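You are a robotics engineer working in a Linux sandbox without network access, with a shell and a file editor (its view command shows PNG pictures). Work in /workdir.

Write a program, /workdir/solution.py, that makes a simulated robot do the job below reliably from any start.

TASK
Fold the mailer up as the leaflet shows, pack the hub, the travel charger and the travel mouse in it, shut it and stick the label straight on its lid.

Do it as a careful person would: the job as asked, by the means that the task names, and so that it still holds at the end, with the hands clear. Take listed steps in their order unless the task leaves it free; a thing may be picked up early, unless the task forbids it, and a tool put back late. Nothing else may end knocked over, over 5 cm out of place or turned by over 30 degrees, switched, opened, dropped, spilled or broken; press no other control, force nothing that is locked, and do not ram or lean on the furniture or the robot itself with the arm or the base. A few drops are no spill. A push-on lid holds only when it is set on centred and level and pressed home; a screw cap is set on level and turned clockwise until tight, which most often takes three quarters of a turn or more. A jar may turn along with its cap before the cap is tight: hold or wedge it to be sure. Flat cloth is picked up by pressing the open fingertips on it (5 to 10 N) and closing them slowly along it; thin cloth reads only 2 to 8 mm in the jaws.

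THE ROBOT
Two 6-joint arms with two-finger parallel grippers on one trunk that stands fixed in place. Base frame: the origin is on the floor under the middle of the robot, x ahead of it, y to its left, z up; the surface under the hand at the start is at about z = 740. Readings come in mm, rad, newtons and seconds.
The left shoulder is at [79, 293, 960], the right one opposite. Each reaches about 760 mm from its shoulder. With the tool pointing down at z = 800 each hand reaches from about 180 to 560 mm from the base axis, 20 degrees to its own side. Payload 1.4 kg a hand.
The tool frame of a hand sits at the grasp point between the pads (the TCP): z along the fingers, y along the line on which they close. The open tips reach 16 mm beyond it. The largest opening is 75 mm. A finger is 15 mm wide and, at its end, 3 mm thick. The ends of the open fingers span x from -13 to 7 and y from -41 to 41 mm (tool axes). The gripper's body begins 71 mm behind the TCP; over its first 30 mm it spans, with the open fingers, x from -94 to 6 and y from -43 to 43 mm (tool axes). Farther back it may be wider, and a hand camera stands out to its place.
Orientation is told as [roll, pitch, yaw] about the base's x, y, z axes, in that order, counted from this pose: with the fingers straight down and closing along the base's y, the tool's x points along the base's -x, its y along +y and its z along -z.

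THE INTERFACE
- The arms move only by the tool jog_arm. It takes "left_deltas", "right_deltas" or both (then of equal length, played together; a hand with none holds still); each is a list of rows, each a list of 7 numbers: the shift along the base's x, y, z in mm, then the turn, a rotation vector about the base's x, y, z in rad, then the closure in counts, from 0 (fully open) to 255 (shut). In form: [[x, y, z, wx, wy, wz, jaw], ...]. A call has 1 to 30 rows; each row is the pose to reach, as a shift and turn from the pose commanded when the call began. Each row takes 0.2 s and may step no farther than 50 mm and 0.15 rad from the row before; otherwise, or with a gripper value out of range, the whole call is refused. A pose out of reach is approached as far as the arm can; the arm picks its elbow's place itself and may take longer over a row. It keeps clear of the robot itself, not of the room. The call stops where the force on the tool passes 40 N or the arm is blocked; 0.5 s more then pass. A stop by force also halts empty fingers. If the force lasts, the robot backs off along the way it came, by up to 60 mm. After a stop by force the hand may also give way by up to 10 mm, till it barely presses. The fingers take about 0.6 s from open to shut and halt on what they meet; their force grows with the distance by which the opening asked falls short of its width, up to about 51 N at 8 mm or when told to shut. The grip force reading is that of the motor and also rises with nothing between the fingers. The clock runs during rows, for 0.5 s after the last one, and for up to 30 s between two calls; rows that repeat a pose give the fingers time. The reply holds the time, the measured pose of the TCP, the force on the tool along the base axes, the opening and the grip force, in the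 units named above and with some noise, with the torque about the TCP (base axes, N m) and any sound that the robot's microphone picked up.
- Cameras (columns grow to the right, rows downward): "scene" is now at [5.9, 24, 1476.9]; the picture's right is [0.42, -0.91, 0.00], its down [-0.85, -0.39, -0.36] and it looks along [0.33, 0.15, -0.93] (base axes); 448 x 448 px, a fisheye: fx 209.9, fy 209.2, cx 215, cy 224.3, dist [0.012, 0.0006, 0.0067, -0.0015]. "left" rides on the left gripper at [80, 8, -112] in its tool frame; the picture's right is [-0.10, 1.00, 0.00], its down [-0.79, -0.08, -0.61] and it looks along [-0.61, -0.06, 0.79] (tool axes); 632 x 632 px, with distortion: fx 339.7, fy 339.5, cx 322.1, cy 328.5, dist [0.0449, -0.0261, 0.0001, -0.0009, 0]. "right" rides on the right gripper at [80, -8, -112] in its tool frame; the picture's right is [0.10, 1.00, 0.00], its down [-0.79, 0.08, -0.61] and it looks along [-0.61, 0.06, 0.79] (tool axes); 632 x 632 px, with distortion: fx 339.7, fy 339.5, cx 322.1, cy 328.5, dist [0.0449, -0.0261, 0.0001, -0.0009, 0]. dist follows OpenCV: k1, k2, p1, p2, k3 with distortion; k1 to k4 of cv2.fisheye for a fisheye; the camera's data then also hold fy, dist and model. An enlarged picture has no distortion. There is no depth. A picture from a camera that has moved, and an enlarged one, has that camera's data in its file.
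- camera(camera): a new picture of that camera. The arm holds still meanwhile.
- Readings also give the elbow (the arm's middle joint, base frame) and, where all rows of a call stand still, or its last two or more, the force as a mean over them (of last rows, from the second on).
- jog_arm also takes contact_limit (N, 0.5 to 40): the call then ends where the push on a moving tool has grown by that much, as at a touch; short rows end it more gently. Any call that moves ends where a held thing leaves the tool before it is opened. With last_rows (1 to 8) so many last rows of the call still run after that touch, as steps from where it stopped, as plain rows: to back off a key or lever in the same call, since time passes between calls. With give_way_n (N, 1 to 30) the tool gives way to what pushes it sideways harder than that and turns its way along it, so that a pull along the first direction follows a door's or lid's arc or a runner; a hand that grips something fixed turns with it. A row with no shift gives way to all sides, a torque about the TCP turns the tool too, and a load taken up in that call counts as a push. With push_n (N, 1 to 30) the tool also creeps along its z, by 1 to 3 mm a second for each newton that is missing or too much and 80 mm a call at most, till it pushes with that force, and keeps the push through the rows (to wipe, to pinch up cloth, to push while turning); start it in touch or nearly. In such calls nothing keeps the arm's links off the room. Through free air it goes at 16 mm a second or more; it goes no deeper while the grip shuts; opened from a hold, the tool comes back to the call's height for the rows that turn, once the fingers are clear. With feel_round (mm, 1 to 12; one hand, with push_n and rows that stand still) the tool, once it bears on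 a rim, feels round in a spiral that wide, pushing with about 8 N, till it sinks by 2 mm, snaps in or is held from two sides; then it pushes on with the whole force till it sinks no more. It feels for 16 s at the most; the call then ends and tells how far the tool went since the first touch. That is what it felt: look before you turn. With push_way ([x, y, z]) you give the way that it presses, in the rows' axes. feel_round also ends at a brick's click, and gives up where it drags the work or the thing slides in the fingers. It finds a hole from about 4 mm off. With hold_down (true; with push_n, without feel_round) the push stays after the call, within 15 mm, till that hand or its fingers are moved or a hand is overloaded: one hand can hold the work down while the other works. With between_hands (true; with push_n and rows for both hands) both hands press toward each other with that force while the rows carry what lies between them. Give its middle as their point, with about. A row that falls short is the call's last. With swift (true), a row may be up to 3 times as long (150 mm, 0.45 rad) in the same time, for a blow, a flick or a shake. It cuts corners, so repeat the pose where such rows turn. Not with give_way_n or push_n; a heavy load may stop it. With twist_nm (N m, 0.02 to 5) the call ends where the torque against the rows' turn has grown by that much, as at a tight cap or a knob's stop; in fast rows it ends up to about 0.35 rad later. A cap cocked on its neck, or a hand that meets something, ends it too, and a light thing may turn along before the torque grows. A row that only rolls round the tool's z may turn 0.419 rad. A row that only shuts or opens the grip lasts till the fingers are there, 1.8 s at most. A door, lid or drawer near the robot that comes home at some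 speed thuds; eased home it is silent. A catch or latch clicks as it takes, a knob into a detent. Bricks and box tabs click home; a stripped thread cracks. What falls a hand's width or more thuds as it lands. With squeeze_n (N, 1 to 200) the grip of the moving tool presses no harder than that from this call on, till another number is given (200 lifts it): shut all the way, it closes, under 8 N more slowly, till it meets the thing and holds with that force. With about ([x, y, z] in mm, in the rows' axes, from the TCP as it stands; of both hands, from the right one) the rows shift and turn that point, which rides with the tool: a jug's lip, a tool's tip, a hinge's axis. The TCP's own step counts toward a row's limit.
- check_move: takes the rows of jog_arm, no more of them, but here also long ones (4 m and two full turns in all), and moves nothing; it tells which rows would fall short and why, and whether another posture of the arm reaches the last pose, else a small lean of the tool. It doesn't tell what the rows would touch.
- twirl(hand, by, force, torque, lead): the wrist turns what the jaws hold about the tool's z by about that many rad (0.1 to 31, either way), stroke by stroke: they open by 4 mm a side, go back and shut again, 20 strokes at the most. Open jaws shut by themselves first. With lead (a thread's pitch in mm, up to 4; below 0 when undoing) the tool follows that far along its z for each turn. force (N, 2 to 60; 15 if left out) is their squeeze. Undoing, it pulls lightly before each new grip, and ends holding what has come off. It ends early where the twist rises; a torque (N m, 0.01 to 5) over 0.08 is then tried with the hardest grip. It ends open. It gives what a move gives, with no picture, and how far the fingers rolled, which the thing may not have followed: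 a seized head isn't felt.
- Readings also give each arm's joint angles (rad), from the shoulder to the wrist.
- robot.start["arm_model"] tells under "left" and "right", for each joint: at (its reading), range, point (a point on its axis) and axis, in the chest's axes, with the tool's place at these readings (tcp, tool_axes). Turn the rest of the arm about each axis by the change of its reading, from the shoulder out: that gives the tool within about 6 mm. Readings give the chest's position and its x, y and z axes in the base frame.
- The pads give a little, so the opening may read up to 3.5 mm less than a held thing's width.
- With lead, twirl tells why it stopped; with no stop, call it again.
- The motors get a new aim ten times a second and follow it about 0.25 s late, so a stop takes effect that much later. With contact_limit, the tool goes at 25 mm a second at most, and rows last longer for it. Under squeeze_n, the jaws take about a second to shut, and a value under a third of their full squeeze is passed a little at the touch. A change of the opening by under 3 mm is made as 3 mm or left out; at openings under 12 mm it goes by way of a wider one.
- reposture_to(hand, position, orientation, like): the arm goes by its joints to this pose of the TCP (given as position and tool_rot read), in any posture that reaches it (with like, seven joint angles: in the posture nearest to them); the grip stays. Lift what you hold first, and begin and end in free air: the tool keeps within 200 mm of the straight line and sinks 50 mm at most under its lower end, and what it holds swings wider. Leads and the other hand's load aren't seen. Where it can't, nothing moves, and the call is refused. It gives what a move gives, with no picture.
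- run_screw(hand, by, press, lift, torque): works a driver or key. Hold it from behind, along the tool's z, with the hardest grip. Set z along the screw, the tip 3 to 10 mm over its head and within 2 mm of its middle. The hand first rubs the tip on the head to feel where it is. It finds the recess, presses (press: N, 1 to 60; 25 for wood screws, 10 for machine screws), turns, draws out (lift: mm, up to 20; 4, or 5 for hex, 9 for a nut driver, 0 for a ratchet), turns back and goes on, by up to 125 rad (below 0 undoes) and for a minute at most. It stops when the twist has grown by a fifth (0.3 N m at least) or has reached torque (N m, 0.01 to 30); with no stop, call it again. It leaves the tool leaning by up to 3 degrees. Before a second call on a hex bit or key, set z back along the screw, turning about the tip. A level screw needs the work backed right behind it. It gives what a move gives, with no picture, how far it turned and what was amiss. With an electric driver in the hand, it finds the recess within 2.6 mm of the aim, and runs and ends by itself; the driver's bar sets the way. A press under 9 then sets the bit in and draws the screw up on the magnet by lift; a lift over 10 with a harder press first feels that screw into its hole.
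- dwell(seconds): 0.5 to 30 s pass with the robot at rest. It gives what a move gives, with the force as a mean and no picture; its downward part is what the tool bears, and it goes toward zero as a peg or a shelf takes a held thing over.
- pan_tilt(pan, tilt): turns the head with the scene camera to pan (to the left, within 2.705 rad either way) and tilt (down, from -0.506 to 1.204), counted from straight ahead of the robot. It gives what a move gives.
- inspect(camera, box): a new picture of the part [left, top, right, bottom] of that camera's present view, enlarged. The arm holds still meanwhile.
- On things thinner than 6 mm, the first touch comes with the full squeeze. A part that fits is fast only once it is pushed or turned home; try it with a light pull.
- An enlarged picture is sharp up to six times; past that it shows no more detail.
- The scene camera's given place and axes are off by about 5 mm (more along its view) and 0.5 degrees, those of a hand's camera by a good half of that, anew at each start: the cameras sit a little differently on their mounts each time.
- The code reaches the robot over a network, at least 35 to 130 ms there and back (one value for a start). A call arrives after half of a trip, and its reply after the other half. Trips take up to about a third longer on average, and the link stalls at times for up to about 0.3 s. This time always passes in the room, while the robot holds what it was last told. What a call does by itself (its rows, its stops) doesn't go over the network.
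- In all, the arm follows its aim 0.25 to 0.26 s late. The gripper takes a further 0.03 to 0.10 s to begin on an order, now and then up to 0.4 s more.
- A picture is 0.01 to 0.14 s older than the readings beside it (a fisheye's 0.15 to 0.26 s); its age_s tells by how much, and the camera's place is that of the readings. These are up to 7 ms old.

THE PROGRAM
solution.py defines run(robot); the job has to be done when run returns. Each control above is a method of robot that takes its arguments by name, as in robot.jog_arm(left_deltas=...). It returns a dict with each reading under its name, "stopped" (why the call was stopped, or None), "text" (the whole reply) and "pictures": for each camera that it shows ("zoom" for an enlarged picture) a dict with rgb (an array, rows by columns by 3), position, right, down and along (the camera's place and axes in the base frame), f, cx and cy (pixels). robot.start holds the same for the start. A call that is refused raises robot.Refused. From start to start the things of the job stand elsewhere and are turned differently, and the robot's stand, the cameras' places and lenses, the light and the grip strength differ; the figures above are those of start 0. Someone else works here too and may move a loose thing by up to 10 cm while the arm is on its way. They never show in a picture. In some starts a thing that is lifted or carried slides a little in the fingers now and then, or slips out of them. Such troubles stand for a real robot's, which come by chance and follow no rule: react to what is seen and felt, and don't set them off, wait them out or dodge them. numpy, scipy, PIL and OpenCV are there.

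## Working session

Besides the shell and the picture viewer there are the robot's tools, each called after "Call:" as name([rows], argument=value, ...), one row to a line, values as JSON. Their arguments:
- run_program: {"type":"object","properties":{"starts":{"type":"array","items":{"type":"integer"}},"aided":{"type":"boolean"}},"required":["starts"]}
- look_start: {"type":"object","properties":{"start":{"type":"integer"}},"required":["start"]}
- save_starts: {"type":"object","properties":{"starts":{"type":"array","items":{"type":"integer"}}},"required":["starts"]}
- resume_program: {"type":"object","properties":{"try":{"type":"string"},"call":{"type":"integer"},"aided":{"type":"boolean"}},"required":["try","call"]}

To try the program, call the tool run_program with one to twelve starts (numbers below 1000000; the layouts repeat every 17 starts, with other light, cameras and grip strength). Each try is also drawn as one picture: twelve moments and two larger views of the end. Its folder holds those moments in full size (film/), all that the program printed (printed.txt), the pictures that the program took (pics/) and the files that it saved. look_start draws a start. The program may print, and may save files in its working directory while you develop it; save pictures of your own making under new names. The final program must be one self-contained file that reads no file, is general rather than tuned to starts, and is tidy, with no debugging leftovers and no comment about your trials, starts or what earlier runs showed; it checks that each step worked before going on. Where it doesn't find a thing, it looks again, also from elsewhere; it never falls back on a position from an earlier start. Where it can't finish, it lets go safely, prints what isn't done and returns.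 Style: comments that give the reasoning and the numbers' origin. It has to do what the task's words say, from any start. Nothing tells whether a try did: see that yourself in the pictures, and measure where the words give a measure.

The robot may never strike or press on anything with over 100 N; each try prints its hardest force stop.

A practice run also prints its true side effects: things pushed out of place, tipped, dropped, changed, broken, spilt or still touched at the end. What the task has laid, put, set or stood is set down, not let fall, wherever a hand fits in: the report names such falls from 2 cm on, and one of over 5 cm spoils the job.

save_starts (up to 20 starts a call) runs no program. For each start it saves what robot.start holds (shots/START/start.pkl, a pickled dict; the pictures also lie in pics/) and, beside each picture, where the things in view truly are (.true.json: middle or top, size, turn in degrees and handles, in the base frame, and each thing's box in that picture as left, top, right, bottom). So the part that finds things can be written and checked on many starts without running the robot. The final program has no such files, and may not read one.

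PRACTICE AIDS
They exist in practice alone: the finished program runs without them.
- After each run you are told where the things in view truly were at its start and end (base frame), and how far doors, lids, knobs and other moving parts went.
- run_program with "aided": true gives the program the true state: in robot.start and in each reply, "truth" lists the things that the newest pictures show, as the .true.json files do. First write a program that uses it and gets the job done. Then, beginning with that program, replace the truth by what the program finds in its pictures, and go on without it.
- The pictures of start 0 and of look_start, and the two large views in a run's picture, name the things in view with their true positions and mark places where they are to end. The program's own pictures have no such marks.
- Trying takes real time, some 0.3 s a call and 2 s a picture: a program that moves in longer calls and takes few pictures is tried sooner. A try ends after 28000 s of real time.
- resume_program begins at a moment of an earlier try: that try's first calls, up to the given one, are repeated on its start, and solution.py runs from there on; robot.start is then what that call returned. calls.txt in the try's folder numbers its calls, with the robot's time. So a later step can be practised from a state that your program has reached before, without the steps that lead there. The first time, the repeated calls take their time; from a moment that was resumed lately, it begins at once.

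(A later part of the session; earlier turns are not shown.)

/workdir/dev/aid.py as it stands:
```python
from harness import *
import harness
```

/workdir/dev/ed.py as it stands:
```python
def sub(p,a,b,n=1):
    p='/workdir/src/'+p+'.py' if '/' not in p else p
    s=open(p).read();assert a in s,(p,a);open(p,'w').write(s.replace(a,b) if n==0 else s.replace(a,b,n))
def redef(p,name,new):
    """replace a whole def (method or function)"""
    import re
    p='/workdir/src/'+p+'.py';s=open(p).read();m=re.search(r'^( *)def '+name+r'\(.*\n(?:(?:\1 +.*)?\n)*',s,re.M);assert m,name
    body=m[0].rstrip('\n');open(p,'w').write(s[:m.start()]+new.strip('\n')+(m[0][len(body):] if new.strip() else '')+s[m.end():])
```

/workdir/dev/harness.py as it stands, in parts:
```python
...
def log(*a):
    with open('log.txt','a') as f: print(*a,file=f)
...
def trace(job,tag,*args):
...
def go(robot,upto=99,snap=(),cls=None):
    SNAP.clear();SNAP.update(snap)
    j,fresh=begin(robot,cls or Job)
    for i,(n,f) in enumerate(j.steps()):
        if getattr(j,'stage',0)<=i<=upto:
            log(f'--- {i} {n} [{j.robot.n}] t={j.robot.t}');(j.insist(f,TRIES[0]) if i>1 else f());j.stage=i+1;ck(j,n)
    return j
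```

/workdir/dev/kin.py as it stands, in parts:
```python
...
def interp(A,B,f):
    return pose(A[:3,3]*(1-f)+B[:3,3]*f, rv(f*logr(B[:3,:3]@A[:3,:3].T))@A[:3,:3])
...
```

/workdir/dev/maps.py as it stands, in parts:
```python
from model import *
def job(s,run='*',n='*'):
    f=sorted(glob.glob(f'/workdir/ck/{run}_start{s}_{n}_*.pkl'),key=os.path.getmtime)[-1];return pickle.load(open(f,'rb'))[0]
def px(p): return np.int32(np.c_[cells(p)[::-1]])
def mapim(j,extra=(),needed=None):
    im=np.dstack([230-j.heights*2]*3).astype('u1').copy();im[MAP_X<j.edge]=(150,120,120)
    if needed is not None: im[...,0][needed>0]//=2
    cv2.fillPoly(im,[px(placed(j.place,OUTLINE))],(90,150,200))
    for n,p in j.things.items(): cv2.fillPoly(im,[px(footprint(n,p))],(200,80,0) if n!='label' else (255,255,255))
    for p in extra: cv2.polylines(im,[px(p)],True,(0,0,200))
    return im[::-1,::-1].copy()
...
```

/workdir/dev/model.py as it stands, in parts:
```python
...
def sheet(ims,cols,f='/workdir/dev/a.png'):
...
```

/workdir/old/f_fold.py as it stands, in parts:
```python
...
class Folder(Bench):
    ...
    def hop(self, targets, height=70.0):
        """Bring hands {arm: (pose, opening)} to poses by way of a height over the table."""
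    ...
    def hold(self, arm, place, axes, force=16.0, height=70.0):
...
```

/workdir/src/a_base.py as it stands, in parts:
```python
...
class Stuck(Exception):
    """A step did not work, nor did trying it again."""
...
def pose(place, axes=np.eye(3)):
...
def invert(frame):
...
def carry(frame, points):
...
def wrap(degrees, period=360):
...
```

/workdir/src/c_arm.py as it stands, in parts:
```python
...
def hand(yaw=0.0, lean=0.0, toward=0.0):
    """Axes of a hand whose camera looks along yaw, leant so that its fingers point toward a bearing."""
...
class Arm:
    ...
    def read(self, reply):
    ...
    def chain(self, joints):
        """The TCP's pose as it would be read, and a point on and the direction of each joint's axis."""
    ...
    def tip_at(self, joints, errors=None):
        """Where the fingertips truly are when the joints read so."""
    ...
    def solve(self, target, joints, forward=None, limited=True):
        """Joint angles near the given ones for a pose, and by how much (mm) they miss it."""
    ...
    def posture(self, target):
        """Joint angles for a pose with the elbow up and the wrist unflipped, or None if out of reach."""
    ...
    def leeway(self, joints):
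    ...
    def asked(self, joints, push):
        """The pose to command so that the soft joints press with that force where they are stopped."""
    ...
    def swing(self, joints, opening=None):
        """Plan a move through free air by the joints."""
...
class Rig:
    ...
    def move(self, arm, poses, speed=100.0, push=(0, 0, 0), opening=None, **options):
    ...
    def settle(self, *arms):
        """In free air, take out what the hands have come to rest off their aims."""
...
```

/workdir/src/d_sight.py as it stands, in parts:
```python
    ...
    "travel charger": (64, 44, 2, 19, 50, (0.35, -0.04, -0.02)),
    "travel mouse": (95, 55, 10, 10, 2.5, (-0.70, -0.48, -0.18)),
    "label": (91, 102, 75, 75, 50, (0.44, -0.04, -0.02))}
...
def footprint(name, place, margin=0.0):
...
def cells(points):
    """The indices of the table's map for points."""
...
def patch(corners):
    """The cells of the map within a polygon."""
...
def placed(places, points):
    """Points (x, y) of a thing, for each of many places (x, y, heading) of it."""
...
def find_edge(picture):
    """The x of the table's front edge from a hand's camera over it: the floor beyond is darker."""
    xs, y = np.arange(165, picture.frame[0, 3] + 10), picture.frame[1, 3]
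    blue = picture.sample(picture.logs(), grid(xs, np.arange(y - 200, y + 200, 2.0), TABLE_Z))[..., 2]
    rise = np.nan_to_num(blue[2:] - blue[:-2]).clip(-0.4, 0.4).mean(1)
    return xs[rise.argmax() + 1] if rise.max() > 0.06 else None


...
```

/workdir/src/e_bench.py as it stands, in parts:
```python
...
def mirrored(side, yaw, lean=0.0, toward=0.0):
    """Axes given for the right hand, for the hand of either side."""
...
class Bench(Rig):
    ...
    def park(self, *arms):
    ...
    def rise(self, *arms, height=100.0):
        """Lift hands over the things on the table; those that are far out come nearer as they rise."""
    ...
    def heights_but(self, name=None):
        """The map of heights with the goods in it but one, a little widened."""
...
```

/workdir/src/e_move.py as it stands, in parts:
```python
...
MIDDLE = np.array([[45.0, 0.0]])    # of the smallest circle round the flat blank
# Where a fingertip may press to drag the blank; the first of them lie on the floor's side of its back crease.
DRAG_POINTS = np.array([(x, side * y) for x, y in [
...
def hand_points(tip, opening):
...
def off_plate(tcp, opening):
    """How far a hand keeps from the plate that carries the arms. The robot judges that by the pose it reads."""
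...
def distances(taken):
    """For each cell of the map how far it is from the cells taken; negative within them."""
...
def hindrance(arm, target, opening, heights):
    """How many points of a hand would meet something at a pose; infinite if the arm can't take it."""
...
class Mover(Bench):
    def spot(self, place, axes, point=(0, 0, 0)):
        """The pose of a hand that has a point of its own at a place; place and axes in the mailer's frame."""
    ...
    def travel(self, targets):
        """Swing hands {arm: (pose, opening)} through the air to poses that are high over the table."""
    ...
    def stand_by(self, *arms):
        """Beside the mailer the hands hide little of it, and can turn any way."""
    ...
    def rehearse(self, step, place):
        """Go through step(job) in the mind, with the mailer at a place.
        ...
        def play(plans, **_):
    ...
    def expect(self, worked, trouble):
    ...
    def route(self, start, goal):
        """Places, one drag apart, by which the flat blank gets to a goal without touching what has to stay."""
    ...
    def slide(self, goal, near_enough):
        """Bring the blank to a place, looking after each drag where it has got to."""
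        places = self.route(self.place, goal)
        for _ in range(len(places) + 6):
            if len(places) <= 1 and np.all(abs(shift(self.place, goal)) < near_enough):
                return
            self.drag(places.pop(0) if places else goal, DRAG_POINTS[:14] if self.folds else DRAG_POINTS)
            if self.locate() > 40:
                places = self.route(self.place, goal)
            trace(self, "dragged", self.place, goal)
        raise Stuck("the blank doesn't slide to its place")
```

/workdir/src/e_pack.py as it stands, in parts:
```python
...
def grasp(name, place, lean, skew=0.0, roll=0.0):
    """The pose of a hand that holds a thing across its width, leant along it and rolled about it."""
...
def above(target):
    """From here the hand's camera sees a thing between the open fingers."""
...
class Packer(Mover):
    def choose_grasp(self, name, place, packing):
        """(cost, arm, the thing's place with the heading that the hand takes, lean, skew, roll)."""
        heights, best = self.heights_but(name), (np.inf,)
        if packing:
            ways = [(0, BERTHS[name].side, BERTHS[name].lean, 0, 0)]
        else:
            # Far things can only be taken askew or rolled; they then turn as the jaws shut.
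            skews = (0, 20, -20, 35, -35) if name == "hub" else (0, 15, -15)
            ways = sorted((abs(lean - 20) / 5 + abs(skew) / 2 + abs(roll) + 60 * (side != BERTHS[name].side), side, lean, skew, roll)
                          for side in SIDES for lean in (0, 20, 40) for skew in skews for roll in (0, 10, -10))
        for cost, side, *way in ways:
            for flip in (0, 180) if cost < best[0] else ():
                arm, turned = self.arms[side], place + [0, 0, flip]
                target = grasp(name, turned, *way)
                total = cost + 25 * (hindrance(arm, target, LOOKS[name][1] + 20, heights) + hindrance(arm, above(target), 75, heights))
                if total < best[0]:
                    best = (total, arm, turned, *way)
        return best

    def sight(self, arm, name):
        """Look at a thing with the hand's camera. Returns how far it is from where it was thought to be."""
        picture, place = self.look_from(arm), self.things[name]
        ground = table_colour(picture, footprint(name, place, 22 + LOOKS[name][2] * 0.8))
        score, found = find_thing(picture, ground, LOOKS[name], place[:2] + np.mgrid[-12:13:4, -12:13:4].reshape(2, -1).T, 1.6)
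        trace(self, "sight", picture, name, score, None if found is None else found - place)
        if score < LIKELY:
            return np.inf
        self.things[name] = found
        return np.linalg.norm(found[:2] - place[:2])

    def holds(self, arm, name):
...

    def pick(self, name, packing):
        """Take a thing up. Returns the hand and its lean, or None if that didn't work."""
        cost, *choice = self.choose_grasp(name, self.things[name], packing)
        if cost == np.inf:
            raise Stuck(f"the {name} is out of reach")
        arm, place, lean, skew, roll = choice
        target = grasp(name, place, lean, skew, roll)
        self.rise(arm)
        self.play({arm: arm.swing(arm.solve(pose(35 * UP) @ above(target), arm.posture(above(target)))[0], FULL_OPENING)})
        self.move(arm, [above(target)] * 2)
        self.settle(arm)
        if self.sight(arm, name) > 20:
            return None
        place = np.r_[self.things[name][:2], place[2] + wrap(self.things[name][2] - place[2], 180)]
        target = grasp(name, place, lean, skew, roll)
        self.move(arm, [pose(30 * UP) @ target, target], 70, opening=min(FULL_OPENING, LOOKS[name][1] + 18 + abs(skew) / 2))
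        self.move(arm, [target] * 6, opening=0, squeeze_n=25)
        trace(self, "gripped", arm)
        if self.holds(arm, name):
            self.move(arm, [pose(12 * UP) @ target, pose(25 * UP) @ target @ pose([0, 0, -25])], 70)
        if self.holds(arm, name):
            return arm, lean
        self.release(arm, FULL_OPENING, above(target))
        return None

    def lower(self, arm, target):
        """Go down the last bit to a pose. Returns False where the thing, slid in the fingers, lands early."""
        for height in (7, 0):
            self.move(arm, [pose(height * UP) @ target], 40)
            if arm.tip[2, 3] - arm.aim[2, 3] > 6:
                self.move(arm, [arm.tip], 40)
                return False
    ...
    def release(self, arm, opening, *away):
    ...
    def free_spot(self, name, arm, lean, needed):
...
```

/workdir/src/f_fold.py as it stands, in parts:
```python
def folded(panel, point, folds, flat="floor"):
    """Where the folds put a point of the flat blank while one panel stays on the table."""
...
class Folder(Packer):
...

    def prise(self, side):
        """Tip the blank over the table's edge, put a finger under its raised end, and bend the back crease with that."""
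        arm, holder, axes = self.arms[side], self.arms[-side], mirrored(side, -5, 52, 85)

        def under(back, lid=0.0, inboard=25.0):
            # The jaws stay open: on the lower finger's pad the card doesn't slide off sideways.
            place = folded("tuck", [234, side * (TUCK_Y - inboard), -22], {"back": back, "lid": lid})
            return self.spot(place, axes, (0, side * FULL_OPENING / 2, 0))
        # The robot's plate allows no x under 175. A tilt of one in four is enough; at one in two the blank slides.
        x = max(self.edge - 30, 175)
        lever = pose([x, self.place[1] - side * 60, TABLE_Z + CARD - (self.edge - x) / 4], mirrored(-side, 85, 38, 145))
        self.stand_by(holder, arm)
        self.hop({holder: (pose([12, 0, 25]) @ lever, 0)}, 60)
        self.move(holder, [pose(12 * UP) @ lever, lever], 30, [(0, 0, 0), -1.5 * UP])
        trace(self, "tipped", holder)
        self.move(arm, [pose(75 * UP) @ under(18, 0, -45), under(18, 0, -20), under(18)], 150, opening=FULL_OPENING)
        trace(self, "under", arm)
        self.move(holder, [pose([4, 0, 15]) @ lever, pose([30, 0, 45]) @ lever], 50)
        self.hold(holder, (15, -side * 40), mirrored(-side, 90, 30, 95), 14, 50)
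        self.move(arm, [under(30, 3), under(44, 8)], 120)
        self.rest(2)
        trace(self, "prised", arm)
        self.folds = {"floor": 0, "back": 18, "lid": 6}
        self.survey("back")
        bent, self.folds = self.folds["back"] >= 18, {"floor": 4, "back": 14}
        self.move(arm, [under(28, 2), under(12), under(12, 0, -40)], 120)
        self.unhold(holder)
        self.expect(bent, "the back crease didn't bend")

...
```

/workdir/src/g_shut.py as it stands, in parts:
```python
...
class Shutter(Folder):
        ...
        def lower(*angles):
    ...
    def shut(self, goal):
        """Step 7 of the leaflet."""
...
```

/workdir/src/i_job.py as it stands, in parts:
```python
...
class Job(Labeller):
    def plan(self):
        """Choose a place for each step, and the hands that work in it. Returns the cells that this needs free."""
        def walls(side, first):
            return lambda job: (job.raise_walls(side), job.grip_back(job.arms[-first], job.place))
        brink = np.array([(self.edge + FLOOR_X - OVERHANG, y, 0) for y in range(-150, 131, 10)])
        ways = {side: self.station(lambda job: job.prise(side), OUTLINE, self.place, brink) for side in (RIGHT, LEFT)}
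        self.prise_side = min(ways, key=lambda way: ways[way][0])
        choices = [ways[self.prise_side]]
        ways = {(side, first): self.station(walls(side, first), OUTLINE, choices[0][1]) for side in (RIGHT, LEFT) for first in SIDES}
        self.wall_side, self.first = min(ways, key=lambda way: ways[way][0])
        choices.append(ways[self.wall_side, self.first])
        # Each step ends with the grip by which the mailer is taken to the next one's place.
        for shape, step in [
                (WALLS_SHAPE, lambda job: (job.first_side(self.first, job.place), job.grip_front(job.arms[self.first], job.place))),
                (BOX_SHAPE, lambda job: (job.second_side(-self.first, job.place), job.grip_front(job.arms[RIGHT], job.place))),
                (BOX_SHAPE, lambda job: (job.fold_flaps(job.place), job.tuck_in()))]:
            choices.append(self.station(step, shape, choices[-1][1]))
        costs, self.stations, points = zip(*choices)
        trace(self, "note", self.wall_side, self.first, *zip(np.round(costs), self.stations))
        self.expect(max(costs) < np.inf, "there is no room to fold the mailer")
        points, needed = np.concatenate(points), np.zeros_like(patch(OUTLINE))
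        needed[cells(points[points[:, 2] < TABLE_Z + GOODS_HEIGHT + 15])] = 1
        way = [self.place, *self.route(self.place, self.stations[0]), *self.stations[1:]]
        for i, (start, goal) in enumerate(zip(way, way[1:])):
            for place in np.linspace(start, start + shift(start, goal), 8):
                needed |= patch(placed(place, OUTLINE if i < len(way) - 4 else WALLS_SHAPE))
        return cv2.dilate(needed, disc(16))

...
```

View /workdir/dev/a.png

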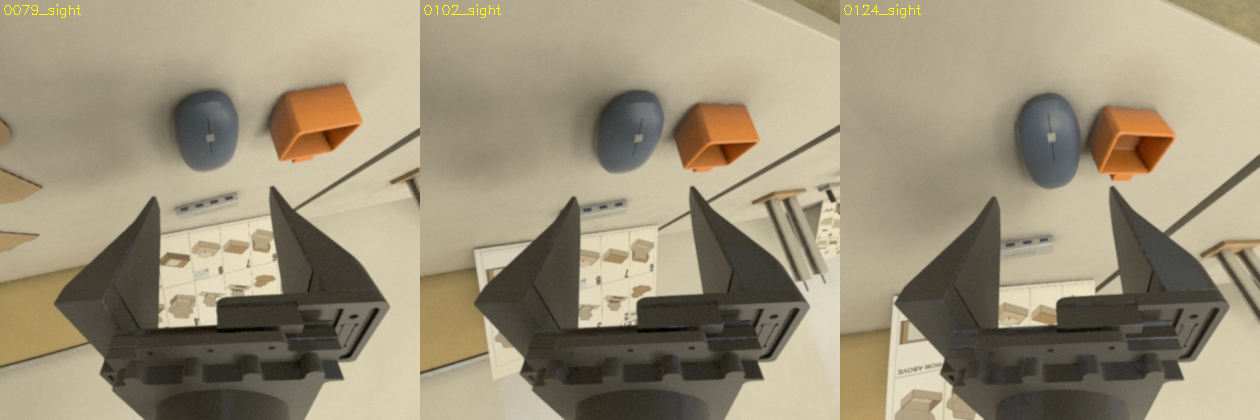

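```bash
cd /workdir; cat > dev/p1.py <<'EOF'
import sys;sys.path.insert(0,'/workdir/dev')
from maps import *
j=job(10,'086',56);j.__class__=Job
print(j.choose_grasp('travel mouse',j.things['travel mouse'],False),j.choose_grasp('travel mouse',j.things['travel mouse'],True)[0])
from ed import *
sub('e_pack','''            # Far things can only be taken askew or rolled; they then turn as the jaws shut.
            skews = (0, 20, -20, 35, -35) if name == "hub" else (0, 15, -15)
''','''            # Far things can only be taken askew or rolled; they then turn as the jaws shut.
            skews = (0, 20, -20, 35, -35) if name == "hub" else (0, 15, -15)
            rolls = (0,) if name == "travel mouse" else (0, 10, -10)        # a raised finger slips off its dome
''')
sub('e_pack','for roll in (0, 10, -10))','for roll in rolls)')
sub('e_pack','hindrance(arm, target, LOOKS[name][1] + 20, heights)','hindrance(arm, target, LOOKS[name][1] + 4, heights)')
sub('e_pack','''        self.things[name] = found
        return np.linalg.norm(found[:2] - place[:2])''','''        # The slanted view errs by up to 7 mm and the head's by up to 5, each in its own way, so both count.
        self.things[name] = place + 0.65 * np.r_[found[:2] - place[:2], wrap(found[2] - place[2], 180)]
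        return np.linalg.norm(found[:2] - place[:2])''')
redef('e_pack','pick','''
    def pick(self, name, packing):
        """Take a thing up. Returns the hand and its lean, or None if that didn't work."""
        cost, *choice = self.choose_grasp(name, self.things[name], packing)
        self.expect(cost < np.inf, f"the {name} is out of reach")
        arm, place, lean, skew, roll = choice
        view = above(grasp(name, place, lean, skew, roll))
        joints = arm.posture(view)
        self.rise(arm)
        self.play({arm: arm.swing(arm.solve(pose(35 * UP) @ view, joints)[0], FULL_OPENING)})
        plan = arm.swing(joints)
        self.play({arm: plan + plan[-1:] * 2})
        self.settle(arm)
        if self.sight(arm, name) > 14:
            return None
        place = np.r_[self.things[name][:2], place[2] + wrap(self.things[name][2] - place[2], 180)]
        target, opening = grasp(name, place, lean, skew, roll), min(FULL_OPENING, LOOKS[name][1] + 18 + abs(skew) / 2)
        # Of the 9 mm that each finger has to spare, 4 are given up to keep off a near neighbour.
        room = distances(self.heights_but(name))[cells(carry(target, np.outer(SIDES, [0, opening / 2, 0])))].clip(4, 16)
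        target = target @ pose([0, (room[0] - room[1]) / 3, 0])
        self.move(arm, [pose(30 * UP) @ target], 70, opening=opening)
        if self.lower(arm, target):
            self.move(arm, [target] * 6, opening=0, squeeze_n=25)
            trace(self, "gripped", arm)
            if self.holds(arm, name):
                self.move(arm, [pose(12 * UP) @ target, pose(25 * UP) @ target @ pose([0, 0, -25])], 70)
            if self.holds(arm, name):
                return arm, lean
        self.release(arm, opening, pose(35 * UP) @ target, above(target))
        return None
''')
sub('d_sight','np.arange(165, picture.frame','np.arange(130, picture.frame')
EOF
python3 dev/p1.py; sed -i 's/(j.insist(f,TRIES\[0\]) if i>1 else f())/(j.insist(f,TRIES[0]) if i>0 else f())/' dev/harness.py
cat > solution.py <<'EOF'
import sys;sys.path.insert(0,'/workdir/dev')
from aid import *
@safe
def run(robot):
    j=go(robot,upto=0);log('edge',j.edge)
    arm=j.arms[LEFT]
    j.travel({arm:(pose([300,60,TABLE_Z+100],mirrored(LEFT,60,38,120)),0)})
    res=[]
    for y in (-40,40):
      for yaw in (-30,0,30,60,90,120):
        for lean,tow in [(25,180),(38,145),(45,170),(55,130),(60,150),(70,100),(70,125),(80,110)]:
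            ax=mirrored(LEFT,yaw,lean,tow);xs=np.arange(200,105,-5);q=arm.posture(pose([230,y,TABLE_Z],ax))
            if q is None or hand_points(pose([0,0,0],ax),0)[4:,2].min()<1: continue
            rows=[arm.row(arm.asked(q,np.zeros(3)),0)];kin=None
            for x in xs:
                q,miss=arm.solve(pose([x,y,TABLE_Z],ax),q)
                if miss>1: break
                kin=x;rows.append(arm.row(arm.asked(q,np.zeros(3)),0))
            if kin is None or kin>150: continue
            t=j.robot.check_move(left_deltas=rows)['text'];m=re.search(r'row (\d+)[^(]*\(([^)]*)',t)
            n=int(m[1]) if m else 99;lim=xs[n-3] if 3<=n<99 else (kin if n==99 else 999)
            log(y,yaw,lean,tow,'kin',kin,'lim',lim,'model %.0f'%off_plate(pose([lim,y,TABLE_Z],ax)@invert(TIP),0),m[2][-40:] if m else '')
EOF
```

```text
(np.float64(39.0), <harness.Arm object at 0x7fae285f82d0>, array([404.2, 254.9,  14.5]), 40, 0, 10) 100
```

Call:
run_program(starts=[12], aided=true)

```text
start 12: the program ran to its end; ended at 87 s after 65 calls; force stops 0; side effects: none; picture: runs/088_start12/film.png
truly, at the start (base frame, mm): mailer middle [415.0, -124.0, 741.0], turned -105.0 degrees; hub middle [381.0, 288.0, 748.0], turned -59.0 degrees; mailer inside top [419.0, -125.0, 743.0], turned -105.0 degrees; travel charger middle [250.0, -357.0, 751.0], turned 58.0 degrees; travel mouse middle [288.0, 62.0, 752.0], turned 178.0 degrees; label middle [432.0, -462.0, 815.0], turned -102.0 degrees; mailer right inner wall middle [365.0, -313.0, 741.0], turned to 0.0 degrees (shut 90.0, open 0.0); mailer right wall top middle [373.0, -283.0, 741.0], turned to 0.0 degrees (shut 90.0, open 0.0); mailer right outer wall middle [382.0, -252.0, 741.0],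 turned to -0.0 degrees (shut 90.0, open 0.0); mailer left front ear middle [366.0, 18.0, 741.0], turned to -0.0 degrees (shut 90.0, open 0.0); mailer right front ear middle [303.0, -224.0, 741.0], turned to -0.0 degrees (shut 90.0, open 0.0); mailer right back ear middle [464.0, -267.0, 741.0], turned to 0.0 degrees (shut 90.0, open 0.0); mailer front wall middle [333.0, -103.0, 741.0], turned to 0.0 degrees (shut 90.0, open 0.0); label feeder middle [469.0, -469.0, 777.0], turned -102.0 degrees; mailer left outer wall middle [449.0, 3.0, 741.0], turned to -0.0 degrees (shut 90.0, open 0.0); mailer left wall top middle [457.0, 34.0, 741.0], turned to 0.0 degrees (shut 90.0, open 0.0)
truly, at the end (base frame, mm): mailer middle [415.0, -124.0, 741.0], turned -105.0 degrees; hub middle [381.0, 288.0, 748.0], turned -59.0 degrees; mailer inside top [419.0, -125.0, 743.0], turned -105.0 degrees; travel charger middle [250.0, -357.0, 751.0], turned 58.0 degrees; travel mouse middle [288.0, 62.0, 752.0], turned 178.0 degrees; label middle [432.0, -462.0, 815.0], turned -102.0 degrees; mailer left front ear middle [366.0, 18.0, 741.0], turned to -0.0 degrees (shut 90.0, open 0.0); mailer left wall top middle [457.0, 34.0, 741.0], turned to 0.0 degrees (shut 90.0, open 0.0); mailer left outer wall middle [449.0, 3.0, 741.0], turned to -0.0 degrees (shut 90.0, open 0.0); mailer left inner wall middle [465.0, 64.0, 741.0], turned to 0.0 degrees (shut 90.0, open 0.0); mailer front wall middle [333.0, -103.0, 741.0], turned to 0.0 degrees (shut 90.0, open 0.0); orange clip caddy middle [240.0, 300.0, 759.0], turned -84.0 degrees; mailer left back ear middle [528.0, -25.0, 741.0], turned to 0.0 degrees (shut 90.0, open 0.0); mailer back wall middle [498.0, -146.0, 741.0], turned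 to -0.0 degrees (shut 90.0, open 0.0); mailer right front ear middle [303.0, -224.0, 741.0], turned to -0.0 degrees (shut 90.0, open 0.0); mailer right inner wall middle [365.0, -313.0, 741.0], turned to 0.0 degrees (shut 90.0, open 0.0)
truly, parts that move: mailer right inner wall turns from 90 (shut) to 0 (open) degrees: 0 at the start, 0 to 0 on the way, 0 at the end; mailer right wall top turns from 90 (shut) to 0 (open) degrees: 0 at the start, 0 to 0 on the way, 0 at the end; mailer right outer wall turns from 90 (shut) to 0 (open) degrees: -0 at the start, -0 to -0 on the way, -0 at the end; mailer left front ear turns from 90 (shut) to 0 (open) degrees: -0 at the start, -0 to -0 on the way, -0 at the end; mailer right front ear turns from 90 (shut) to 0 (open) degrees: -0 at the start, -0 to -0 on the way, -0 at the end; mailer right back ear turns from 90 (shut) to 0 (open) degrees: 0 at the start, 0 to 0 on the way, 0 at the end; mailer front wall turns from 90 (shut) to 0 (open) degrees: 0 at the start, 0 to 0 on the way, 0 at the end; mailer left outer wall turns from 90 (shut) to 0 (open) degrees: -0 at the start, -0 to -0 on the way, -0 at the end
```

```bash
cd /workdir; cut -c1-110 runs/088_start12/log.txt
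```

```text
--- 0 finding the things [0] t=0.0
[55] seek label (0.64,[ 429.9 -461.1  -11.1]) err[-0.8  0.9  0.5]
[55] seek travel mouse (0.71,[283.1  61.4  87. ]) err[ 0.4  0.6 -1.4]
[55] seek travel charger (0.63,[ 247.4 -357.5  -31.5]) err[-0.5  0.9  0.1]
[55] seek hub (0.49,[373.9 286.1 -59. ]) err[ 0.  -1.5 -0.4]
CHECKPOINT finding the things 088_start12 56
edge 146.0
-40 60 38 145 kin 110 lim 145 model -10  posture reaches the last pose from here
-40 60 60 150 kin 110 lim 120 model -5 , 0.227, -0.017] rad about the base axes
-40 90 25 180 kin 110 lim 165 model 3  posture reaches the last pose from here
-40 90 45 170 kin 110 lim 135 model -1  posture reaches the last pose from here
40 60 38 145 kin 110 lim 145 model -10  posture reaches the last pose from here
40 60 60 150 kin 110 lim 120 model -5 , 0.227, -0.017] rad about the base axes
40 90 25 180 kin 110 lim 165 model 3  posture reaches the last pose from here
40 90 45 170 kin 110 lim 135 model -1 2, 0.419, 0.192] rad about the base axes
```

```bash
cd /workdir; cat > dev/p1.py <<'EOF'
import sys;sys.path.insert(0,'/workdir/dev')
from maps import *
j=job(12,'088',56);j.__class__=Job
for side in SIDES:
  arm=j.arms[side];res=[]
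  for yaw in range(40,101,10):
    for lean in range(40,71,5):
        for tow in range(130,181,10):
            ax=mirrored(side,yaw,lean,tow);P=hand_points(pose([0,0,0],ax),0);P=P[HAND_POINTS[:,2]<0]
            cl=(P[:,2]-P[:,0]/4).min()
            if cl<3: continue
            q=arm.posture(pose([128,side*50,TABLE_Z+9],ax))
            if q is None: continue
            q2=arm.posture(pose([180,side*50,TABLE_Z+60],ax))
            if q2 is None: continue
            res.append((round(off_plate(arm.chain(q)[0],0)),yaw,lean,tow,round(cl),round(min(arm.leeway(q),arm.leeway(q2)),2)))
  print(*[tuple(map(float,r)) for r in sorted(res)[::-1] if r[-1]>.05][:7],sep='\n');print()
j=job(16,'086',56);j.__class__=Job;print(j.edge)
for side in SIDES:
  arm=j.arms[side]
  for o in [(-5,52,85),(-15,52,75),(-25,52,65),(-35,52,55)]:
    out=[]
    for y in (-60,0,60):
        j.place=np.array([j.edge+38.5,y,0]);ax=mirrored(side,*o)
        def under(back, lid=0.0, inboard=25.0):
            return j.spot(folded("tuck", [234, side * (TUCK_Y - inboard), -22], {"back": back, "lid": lid}), ax, (0, side * FULL_OPENING / 2, 0))
        qs=[arm.posture(p) for p in [pose(75 * UP) @ under(18, 0, -45),under(18),under(44,8),under(12,0,-40)]]
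        out.append([None if q is None else round(float(arm.leeway(q)),2) for q in qs])
    print(side,o,out)
EOF
python3 dev/p1.py
```

```text
(-4.0, 90.0, 45.0, 170.0, 4.0, 0.27)
(-5.0, 90.0, 45.0, 160.0, 4.0, 0.41)
(-5.0, 70.0, 45.0, 150.0, 6.0, 0.57)
(-6.0, 90.0, 45.0, 180.0, 5.0, 0.15)
(-6.0, 80.0, 45.0, 160.0, 5.0, 0.41)
(-6.0, 80.0, 45.0, 150.0, 5.0, 0.57)
(-7.0, 80.0, 40.0, 170.0, 6.0, 0.35)

(-10.0, 90.0, 45.0, 180.0, 5.0, 0.19)
(-10.0, 90.0, 45.0, 170.0, 4.0, 0.31)
(-10.0, 90.0, 45.0, 160.0, 4.0, 0.45)
(-10.0, 80.0, 45.0, 150.0, 5.0, 0.61)
(-11.0, 100.0, 45.0, 170.0, 4.0, 0.31)
(-11.0, 80.0, 45.0, 160.0, 5.0, 0.45)
(-11.0, 70.0, 45.0, 150.0, 6.0, 0.6)

305.0
1 (-5, 52, 85) [[None, None, 0.69, 0.23], [None, 0.34, 0.65, 0.19], [None, 0.3, 0.5, None]]
1 (-15, 52, 75) [[0.71, 0.77, 0.79, 0.71], [0.66, 0.72, 0.72, 0.66], [0.49, 0.67, 0.67, 0.63]]
1 (-25, 52, 65) [[0.81, 0.89, 0.91, 0.81], [0.74, 0.82, 0.83, 0.75], [0.68, 0.75, 0.75, 0.69]]
1 (-35, 52, 55) [[0.93, 0.9, 0.88, 0.94], [0.85, 0.94, 0.96, 0.86], [0.77, 0.86, 0.87, 0.78]]
-1 (-5, 52, 85) [[None, 0.63, 0.63, 0.48], [0.41, 0.66, 0.67, 0.62], [0.51, 0.51, 0.72, 0.66]]
-1 (-15, 52, 75) [[0.64, 0.68, 0.69, 0.64], [0.68, 0.74, 0.75, 0.68], [0.73, 0.8, 0.81, 0.73]]
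-1 (-25, 52, 65) [[0.7, 0.77, 0.78, 0.71], [0.76, 0.84, 0.86, 0.77], [0.83, 0.92, 0.94, 0.84]]
-1 (-35, 52, 55) [[0.79, 0.89, 0.9, 0.8], [0.87, 0.97, 0.95, 0.88], [0.96, 0.88, 0.86, 0.96]]
```

```bash
cd /workdir; cat > solution.py <<'EOF'
import sys;sys.path.insert(0,'/workdir/dev')
from aid import *
@safe
def run(robot):
  j=go(robot,upto=0)
  for side in SIDES:
    arm=j.arms[side];y=side*50
    j.travel({arm:(pose([300,y,TABLE_Z+100],mirrored(side,60,38,120)),0)})
    res=[]
    for yaw in range(20,101,10):
      for lean in range(45,71,5):
        for tow in range(110,181,10):
            ax=mirrored(side,yaw,lean,tow);xs=np.arange(170,105,-3);P=hand_points(pose([0,0,0],ax),0)[HAND_POINTS[:,2]<0];tilt=np.degrees(np.arctan2(P[:,2]-2,P[:,0])).min()
            if tilt<8 or tilt>20: continue
            q=arm.posture(pose([200,y,TABLE_Z+6],ax))
            if q is None: continue
            rows=[arm.row(arm.asked(q,np.zeros(3)),0)];kin=None
            for x in xs:
                q,miss=arm.solve(pose([x,y,TABLE_Z+6],ax),q)
                if miss>1: break
                kin=x;rows.append(arm.row(arm.asked(q,np.zeros(3)),0))
            if kin is None or kin>135: continue
            t=j.robot.check_move(**{arm.name+'_deltas':rows})['text'];m=re.search(r'row (\d+)[^(]*\(([^)]*)',t)
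            n=int(m[1]) if m else 99;lim=xs[n-3] if 3<=n<99 else (kin if n==99 else 999)
            q=arm.posture(pose([lim,y,TABLE_Z+6],ax))
            res.append((int(lim),yaw,lean,tow,round(tilt),None if q is None else round(off_plate(arm.chain(q)[0],0))))
    log(side,*sorted(res)[:12]);log(t[:300])
    j.park(arm)
EOF
```

```text
(no output)
```

Call:
resume_program(try="088_start12", call=56, aided=true)

```text
start 12: the program ran to its end; ended at 110 s after 158 calls; force stops 0; side effects: none; picture: runs/089_start12/film.png
truly, at the start (base frame, mm): mailer middle [415.0, -124.0, 741.0], turned -105.0 degrees; hub middle [381.0, 288.0, 748.0], turned -59.0 degrees; mailer inside top [419.0, -125.0, 743.0], turned -105.0 degrees; travel charger middle [250.0, -357.0, 751.0], turned 58.0 degrees; travel mouse middle [288.0, 62.0, 752.0], turned 178.0 degrees; label middle [432.0, -462.0, 815.0], turned -102.0 degrees; mailer right inner wall middle [365.0, -313.0, 741.0], turned to 0.0 degrees (shut 90.0, open 0.0); mailer right wall top middle [373.0, -283.0, 741.0], turned to 0.0 degrees (shut 90.0, open 0.0); mailer right outer wall middle [382.0, -252.0, 741.0], turned to -0.0 degrees (shut 90.0, open 0.0); mailer left front ear middle [366.0, 18.0, 741.0], turned to -0.0 degrees (shut 90.0, open 0.0); mailer right front ear middle [303.0, -224.0, 741.0], turned to -0.0 degrees (shut 90.0, open 0.0); mailer right back ear middle [464.0, -267.0, 741.0], turned to 0.0 degrees (shut 90.0, open 0.0); mailer front wall middle [333.0, -103.0, 741.0], turned to 0.0 degrees (shut 90.0, open 0.0); label feeder middle [469.0, -469.0, 777.0], turned -102.0 degrees; mailer left outer wall middle [449.0, 3.0, 741.0], turned to -0.0 degrees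 (shut 90.0, open 0.0); mailer left wall top middle [457.0, 34.0, 741.0], turned to 0.0 degrees (shut 90.0, open 0.0)
truly, at the end (base frame, mm): mailer middle [415.0, -124.0, 741.0], turned -105.0 degrees; hub middle [381.0, 288.0, 748.0], turned -59.0 degrees; mailer inside top [419.0, -125.0, 743.0], turned -105.0 degrees; travel charger middle [250.0, -357.0, 751.0], turned 58.0 degrees; travel mouse middle [288.0, 62.0, 752.0], turned 178.0 degrees; label middle [432.0, -462.0, 815.0], turned -102.0 degrees; orange clip caddy middle [240.0, 300.0, 759.0], turned -84.0 degrees; mailer right inner wall middle [365.0, -313.0, 741.0], turned to 0.0 degrees (shut 90.0, open 0.0); label feeder middle [469.0, -469.0, 777.0], turned -102.0 degrees; mailer right wall top middle [373.0, -283.0, 741.0], turned to 0.0 degrees (shut 90.0, open 0.0); mailer right front ear middle [303.0, -224.0, 741.0], turned to -0.0 degrees (shut 90.0, open 0.0); mailer right outer wall middle [382.0, -252.0, 741.0], turned to -0.0 degrees (shut 90.0, open 0.0); mailer right back ear middle [464.0, -267.0, 741.0], turned to 0.0 degrees (shut 90.0, open 0.0); mailer right lid wing middle [550.0, -277.0, 741.0], turned to 0.0 degrees (shut 90.0, open 0.0); mailer front wall middle [333.0, -103.0, 741.0], turned to 0.0 degrees (shut 90.0, open 0.0)
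truly, parts that move: mailer right inner wall turns from 90 (shut) to 0 (open) degrees: 0 at the start, 0 to 0 on the way, 0 at the end; mailer right wall top turns from 90 (shut) to 0 (open) degrees: 0 at the start, 0 to 0 on the way, 0 at the end; mailer right outer wall turns from 90 (shut) to 0 (open) degrees: -0 at the start, -0 to -0 on the way, -0 at the end; mailer left front ear turns from 90 (shut) to 0 (open) degrees: -0 at the start, -0 to -0 on the way, -0 at the end; mailer right front ear turns from 90 (shut) to 0 (open) degrees: -0 at the start, -0 to -0 on the way, -0 at the end; mailer right back ear turns from 90 (shut) to 0 (open) degrees: 0 at the start, 0 to 0 on the way, 0 at the end; mailer front wall turns from 90 (shut) to 0 (open) degrees: 0 at the start, 0 to 0 on the way, 0 at the end; mailer left outer wall turns from 90 (shut) to 0 (open) degrees: -0 at the start, -0 to -0 on the way, -0 at the end
```

```bash
cd /workdir; cut -c1-500 runs/089_start12/log.txt
```

```text
RESUMED /workdir/ck/088_start12_56_t83.2.pkl 83.2
1 (128, 80, 50, 170, 10, 0) (128, 80, 55, 150, 8, 0) (131, 70, 50, 160, 9, 0) (131, 80, 45, 170, 14, -1) (131, 80, 45, 180, 9, 0) (131, 80, 50, 160, 12, 0) (131, 90, 50, 170, 12, 3) (131, 90, 50, 180, 11, 0) (134, 60, 50, 150, 8, -1) (134, 60, 55, 140, 8, -2) (134, 70, 45, 160, 13, 0) (134, 70, 45, 170, 8, 2)
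left hand would fall short: row 14, 15, 16, 17, 18, 19, 20, 21, 22, 23 (row 14: the arm would meet the robot's body; short by 6.0 mm and 0.0 rad; no clear posture reaches the last pose from here)
-1 (134, 90, 50, 180, 11, 1) (137, 70, 50, 160, 9, 2) (137, 80, 50, 160, 12, 1) (137, 80, 50, 170, 10, 3) (137, 80, 55, 150, 8, 1) (137, 90, 50, 160, 13, 0) (137, 90, 50, 170, 12, 3) (140, 60, 50, 150, 8, 2) (140, 60, 55, 140, 8, -8) (140, 70, 45, 170, 8, 2) (140, 70, 50, 150, 13, 1) (140, 70, 55, 140, 9, -1)
right hand would fall short: row 13, 14, 15, 16, 17, 18, 19, 20, 21, 22, 23 (row 13: the arm would meet the robot's body; short by 4.0 mm and 0.0 rad; no clear posture reaches the last pose from here)
```

```bash
cd /workdir; cat > dev/p1.py <<'EOF'
import sys;sys.path.insert(0,'/workdir/dev')
from ed import *
s=open('/workdir/src/f_fold.py').read()
a=s.index('        # The robot\'s plate allows no x under 175');b=s.index('        trace(self, "tipped"')
open('/workdir/src/f_fold.py','w').write(s[:a]+'''        # A tilt of one in four is enough; at one in two the blank slides. A short lever is pressed
        # harder, and the blank then comes to rest against the underside of the hand.
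        beyond, lever = self.lever(holder)
        lever = pose(-beyond / 4 * UP) @ lever
        self.stand_by(holder, arm)
        self.hop({holder: (pose([40, 0, 28]) @ lever, 0)}, 45)
        self.move(holder, [pose([5, 0, 6 + beyond / 4]) @ lever], 60)
        self.move(holder, [lever] * 2, 30, [(0, 0, 0), -np.interp(beyond, [8, 25], [18, 1.5]) * UP])
'''+s[b:])
sub('f_fold','''    def prise(self''','''    def lever(self, arm):
        """How far beyond the table's edge the robot's plate lets a fingertip press on the blank, and the pose for that."""
        lean, toward = (np.interp(self.edge, [160, 195], ends) for ends in ((48, 38), (168, 145)))
        joints = arm.posture(pose([self.edge + 20, self.place[1], TABLE_Z], mirrored(arm.side, 85, lean, toward)))
        for beyond in range(30, 3, -1):
            target = pose([self.edge - beyond, self.place[1] + arm.side * 60, TABLE_Z + CARD], mirrored(arm.side, 85, lean, toward))
            joints = arm.solve(target, arm.goal if joints is None else joints)[0]
            if off_plate(arm.asked(joints, np.zeros(3)), 0) > 3:
                return beyond, target
        raise Stuck("the table's edge is out of reach")

    def prise(self''')
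sub('f_fold','''        arm, holder, axes = self.arms[side], self.arms[-side], mirrored(side, -5, 52, 85)
''','''        arm, holder, outward = self.arms[side], self.arms[-side], np.interp(self.place[0], [250, 330], [5, 17])
        axes = mirrored(side, -outward, 52, 90 - outward)
''')
sub('f_fold','[pose(75 * UP) @ under(18, 0, -45), under(18, 0, -20), under(18)]','[pose(80 * UP) @ under(15, 0, -45), under(15, 0, -20), under(15)]')
sub('f_fold','[pose([4, 0, 15]) @ lever, pose([30, 0, 45]) @ lever], 50)','[lever, pose([10, 0, 15]) @ lever, pose([45, 0, 45]) @ lever], 50)')
sub('f_fold','self.hold(holder, (15, -side * 40), mirrored(-side, 90, 30, 95), 14, 50)','self.hold(holder, (22, -side * 40), mirrored(-side, 90, 30, np.interp(self.edge, [150, 250], [125, 95])), 14, 45)')
sub('e_move','DRAG_POINTS[:14]','DRAG_POINTS[:16]')
sub('e_move',"the first of them lie on the floor's side of its back crease","the first 16 stay low when its back crease is bent")
EOF
python3 dev/p1.py; cat > dev/t25.py <<'EOF'
from maps import *
import harness
harness.trace=lambda j,t,*a: None if 'play' in j.__dict__ else print('  ',*map(fmt,a),end='')
ims=[]
for s in sys.argv[2:]:
    j=job(s,'079') if int(s)<9 else job(s,'08[68]',56);j.__class__=Job;j.robot=type('R',(),{'check_move':lambda s,**k:{'text':''}})();t=time.time();print(s,end='');need=j.plan();print(' %.0fs'%(time.time()-t));ex=[placed(p,OUTLINE) for p in j.route(j.place,j.stations[0])];old=dict(j.things)
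    p=j.place;j.place=j.stations[0];print('   edge',j.edge,'side',j.prise_side,'lever',j.lever(j.arms[-j.prise_side])[0]);j.place=p
    for n in GOODS[::-1]:
        p=j.things[n];c=j.choose_grasp(n,p,True)[0]
        if np.any(need&patch(footprint(n,p))) or c>=30:
            g=j.choose_grasp(n,p,False);j.things[n]=j.free_spot(n,g[1],g[3],need);ex.append(footprint(n,j.things[n]));print('     ',n,c,g[0],g[1].name,g[3:],j.things[n])
    j.things=old;ims.append(cv2.resize(mapim(j,ex,need),None,fx=1.3,fy=1.3))
sheet(ims,3,sys.argv[1])
EOF
python3 - <<'EOF'
import sys;sys.path.insert(0,'/workdir/dev')
from ed import *
sub('i_job','self.prise_side = min(ways, key=lambda way: ways[way][0])','self.prise_side = min(ways, key=lambda side: ways[side][0] - 40 * self.lever(self.arms[-side])[0])')
sub('f_fold','''            if off_plate(arm.asked(joints, np.zeros(3)), 0) > 3:
                return beyond, target
        raise Stuck("the table's edge is out of reach")''','''            if off_plate(arm.asked(joints, np.zeros(3)), 0) > 3:
                break
        return beyond, target''')
EOF
cd dev; (python3 t25.py /workdir/dev/a.png 12 14 &  python3 t25.py /workdir/dev/b.png 16 10; wait) 2>&1 | tr -s ' ' | cut -c1-220; sed -n '/def posture/,/def leeway/p' ../src/c_arm.py
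```

```text
16 1 1 (67.00,[343.5 -10. 0. ]) (50.00,[355. -10. 0.]) (80.00,[365. -10. 5.]) (21.00,[365. -10. 5.]) (21.00,[365. -10. 5.]) 13s
 edge 305.0 side -1 lever 30
 travel mouse 0 0.0 left (20, 0, 0) [520. 412. 13.7]
10 -1 1 (100.00,[321.5 -10. 0. ]) (50.00,[355. -10. 0.]) (65.00,[345. -10. 0.]) (15.00,[345. -10. 0.]) (15.00,[345. -10. 0.]) 11s
 edge 283.0 side -1 lever 30
 travel mouse 25 0.0 left (20, 0, 0) [508. 244. -47.1]
12 -1 1 (1234.00,[184.5 -10. 0. ]) (172.00,[375. -40. 0.]) (67.00,[375. -40. 0.]) (65.00,[355. -10. 5.]) (15.00,[355. -10. 5.]) 23s
 edge 146.0 side -1 lever 13
 travel mouse 0 0.0 left (20, 0, 0) [536. 184. 26.3]
 travel charger inf 4.0 right (0, 0, 0) [ 268. -380. -61.]
 hub 0 0.0 left (20, 0, 0) [396. 316. -37.3]
14 1 1 (233.00,[233.5 -30. 0. ]) (68.00,[355. -20. 5.]) (133.00,[365. -90. -5.]) (68.00,[345. -20. 0.]) (18.00,[345. -20. 0.]) 18s
 edge 195.0 side -1 lever 30
 travel mouse 0 0.0 left (20, 0, 0) [448. 284. 37.7]
 travel charger 0 0.0 right (20, 0, 0) [ 456. -436. -18.9]
 hub 0 0.0 left (20, 0, 0) [544. 236. 32.5]
    def posture(self, target):
        """Joint angles for a pose with the elbow up and the wrist unflipped, or None if out of reach."""
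        way = target[:2, 3] - self.points[0, :2]
        seed = np.array([-self.side * np.arctan2(way[1], way[0]), 0.6, 1.6, 0.8, 1.57, 0.0])
        joints, miss = self.solve(target, seed)
        return joints if miss < 1 else None

    def leeway(self, joints):
```

```bash
cd /workdir; cat > dev/p2.py <<'EOF'
import sys;sys.path.insert(0,'/workdir/dev')
from maps import *
j=job(12,'088',56);j.__class__=Job
c,p,m=j.rehearse(lambda job:job.prise(-1),[184.5,-10,0]);a=j.arms[1];print(c)
last=None
for i,x in enumerate(m):
    q,f,o=x[1];t=a.tip_at(q)[:3,3].round()
    if last is None or (t!=last).any():
        v=off_plate(a.asked(q,f),o)
        if v<14 or a.leeway(q)<.05: print(i,t,f,round(v),round(a.leeway(q),2))
    last=t
EOF
python3 dev/p2.py
```

```text
208.10201498459946
16 [147.  50. 753.] [0. 0. 0.] 9 0.49
17 [138.  50. 749.] [0. 0. 0.] 8 0.53
18 [136.  50. 744.] [0. 0. 0.] 6 0.56
19 [133.  50. 740.] [0. 0. 0.] 4 0.58
41 [138.  50. 747.] [0. 0. 0.] 8 0.54
42 [143.  50. 755.] [0. 0. 0.] 6 0.5
43 [150.  50. 761.] [0. 0. 0.] 11 0.46
45 [164.  50. 773.] [0. 0. 0.] 13 0.37
```

View /workdir/dev/a.png

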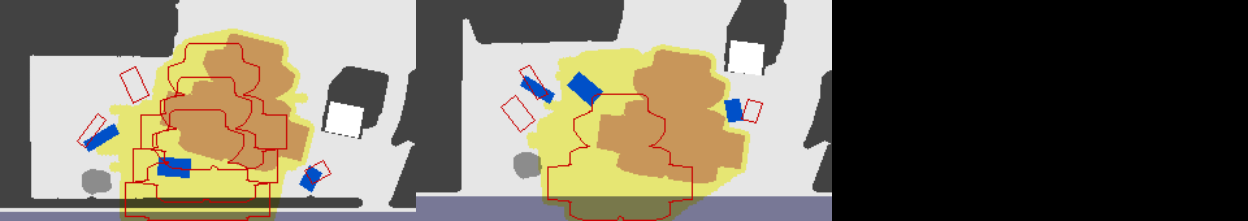

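```bash
cd /workdir; sed -n '/^def spot_blank/,/^def finger_end/p' src/d_blank.py
```

```text
def spot_blank(picture):
    """(x, y, heading) of the blank to a cell and a few degrees, and how much of it was seen."""
    tint = tints(picture.sample(picture.logs(), grid(MAP_X, MAP_Y, TABLE_Z)))
    middle = tint[(MAP_X > 320) & (MAP_X < 680)][:, abs(MAP_Y + 50) < 450].reshape(-1, 2)
    tint -= np.nanpercentile(middle, 35, axis=0)
    card = (np.linalg.norm((tint - CARD_TINT) / [0.28, 0.10], axis=-1) < 1).astype(np.float32)
    reach = int(310 / CELL)
    card = cv2.copyMakeBorder(card, reach, reach, reach, reach, cv2.BORDER_CONSTANT)
    best = (0.0, None)
    for heading in range(-180, 180, 3):
        corners = OUTLINE @ about(UP, heading)[:2, :2].T / CELL + reach
        shape = cv2.fillPoly(np.zeros((2 * reach + 1,) * 2, np.float32), [corners[:, ::-1].round().astype(np.int32)], 1)
        # Card just outside the outline counts against a place.
        score = cv2.matchTemplate(card, (2 * shape - cv2.dilate(shape, np.ones((9, 9)))) / shape.sum(), cv2.TM_CCORR)
        i, j = np.unravel_index(score.argmax(), score.shape)
        if score[i, j] > best[0]:
            best = (score[i, j], np.array([MAP_X[i], MAP_Y[j], heading]))
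    return best[1], best[0]


def find_outline(picture, logs, camera, reach):
    """Outline points of the blank, the pixels within reach where brown turns to grey, and the normals."""
    points, normals = edge_points(OUTLINE, 6.0)
    # Of a cut edge that faces the camera it is the lower rim that borders on the table.
    points[:, 2] = np.where(np.sum((camera[:3, 3] - points) * normals, 1) > 0, 0, CARD)
    at = picture.pixels(points, camera)
    along = picture.pixels(points + np.cross(UP, normals), camera) - at
    across = unit(np.c_[-along[:, 1], along[:, 0]])
    steps = np.arange(-reach - 4, reach + 4.1, 0.5)
    lines = np.moveaxis(at[:, None] + across[:, None] * steps[:, None], -1, 0)[::-1]
    brown = map_coordinates(logs[..., 0] - logs[..., 2], lines, order=1, cval=np.nan)
    light = map_coordinates(logs[..., 1], lines, order=1)
    kernel = -np.arange(-8, 9) * np.exp(-np.arange(-8, 9) ** 2 / 12.5)
    drop = np.nan_to_num(sliding_window_view(brown, 17, 1) @ (kernel / kernel[:8].sum()))
    drop[light[:, 16:] < light[:, :-16] - 0.35] = 0         # that is the edge of a dark finger
    rows, top = np.arange(len(at)), drop.argmax(1).clip(1, drop.shape[1] - 2)
    before, peak, after = (drop[rows, top + k] for k in (-1, 0, 1))
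    fine = 0.5 * (before - after) / (before - 2 * peak + after - 1e-9)
    good = (peak > 0.15) & (abs(fine) <= 0.6) & (before > 0) & (after > 0)
    # In the logarithms a blurred edge lies 0.3 pixels inside the card.
    found = at + across * (steps[top + 8] + fine / 2 + 0.3)[:, None]
    return points[good], found[good], across[good]


def fit_outline(picture, camera_for, spread, reaches):
    """Fit the numbers that camera_for turns into the camera's pose in the blank's frame.

    Returns them with the covariance of that pose, or None if the outline wasn't found."""
    logs, spread = picture.logs(), np.asarray(spread, float)
    numbers = np.zeros(len(spread))
    for reach in reaches:
        points, found, across = find_outline(picture, logs, camera_for(numbers), reach)
        if len(points) < 70:                                # of some 250
            return None

        def misses(camera):
            return np.sum((picture.pixels(points, camera) - found) * across, 1)
        numbers = least_squares(lambda x: np.r_[misses(camera_for(x)), x / spread * reach ** 2 / 200], numbers,
                                loss="cauchy", f_scale=reach / 5, x_scale=spread, ftol=1e-4).x
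    camera = camera_for(numbers)
    if np.median(abs(misses(camera))) > 0.6:
        return None
    slopes = np.array([(misses(camera @ nudge(step)) - misses(camera)) / 1e-4 for step in 1e-4 * np.eye(6)])
    return numbers, np.linalg.inv(slopes @ slopes.T) * 0.5 ** 2


def finger_end(picture, near):
```

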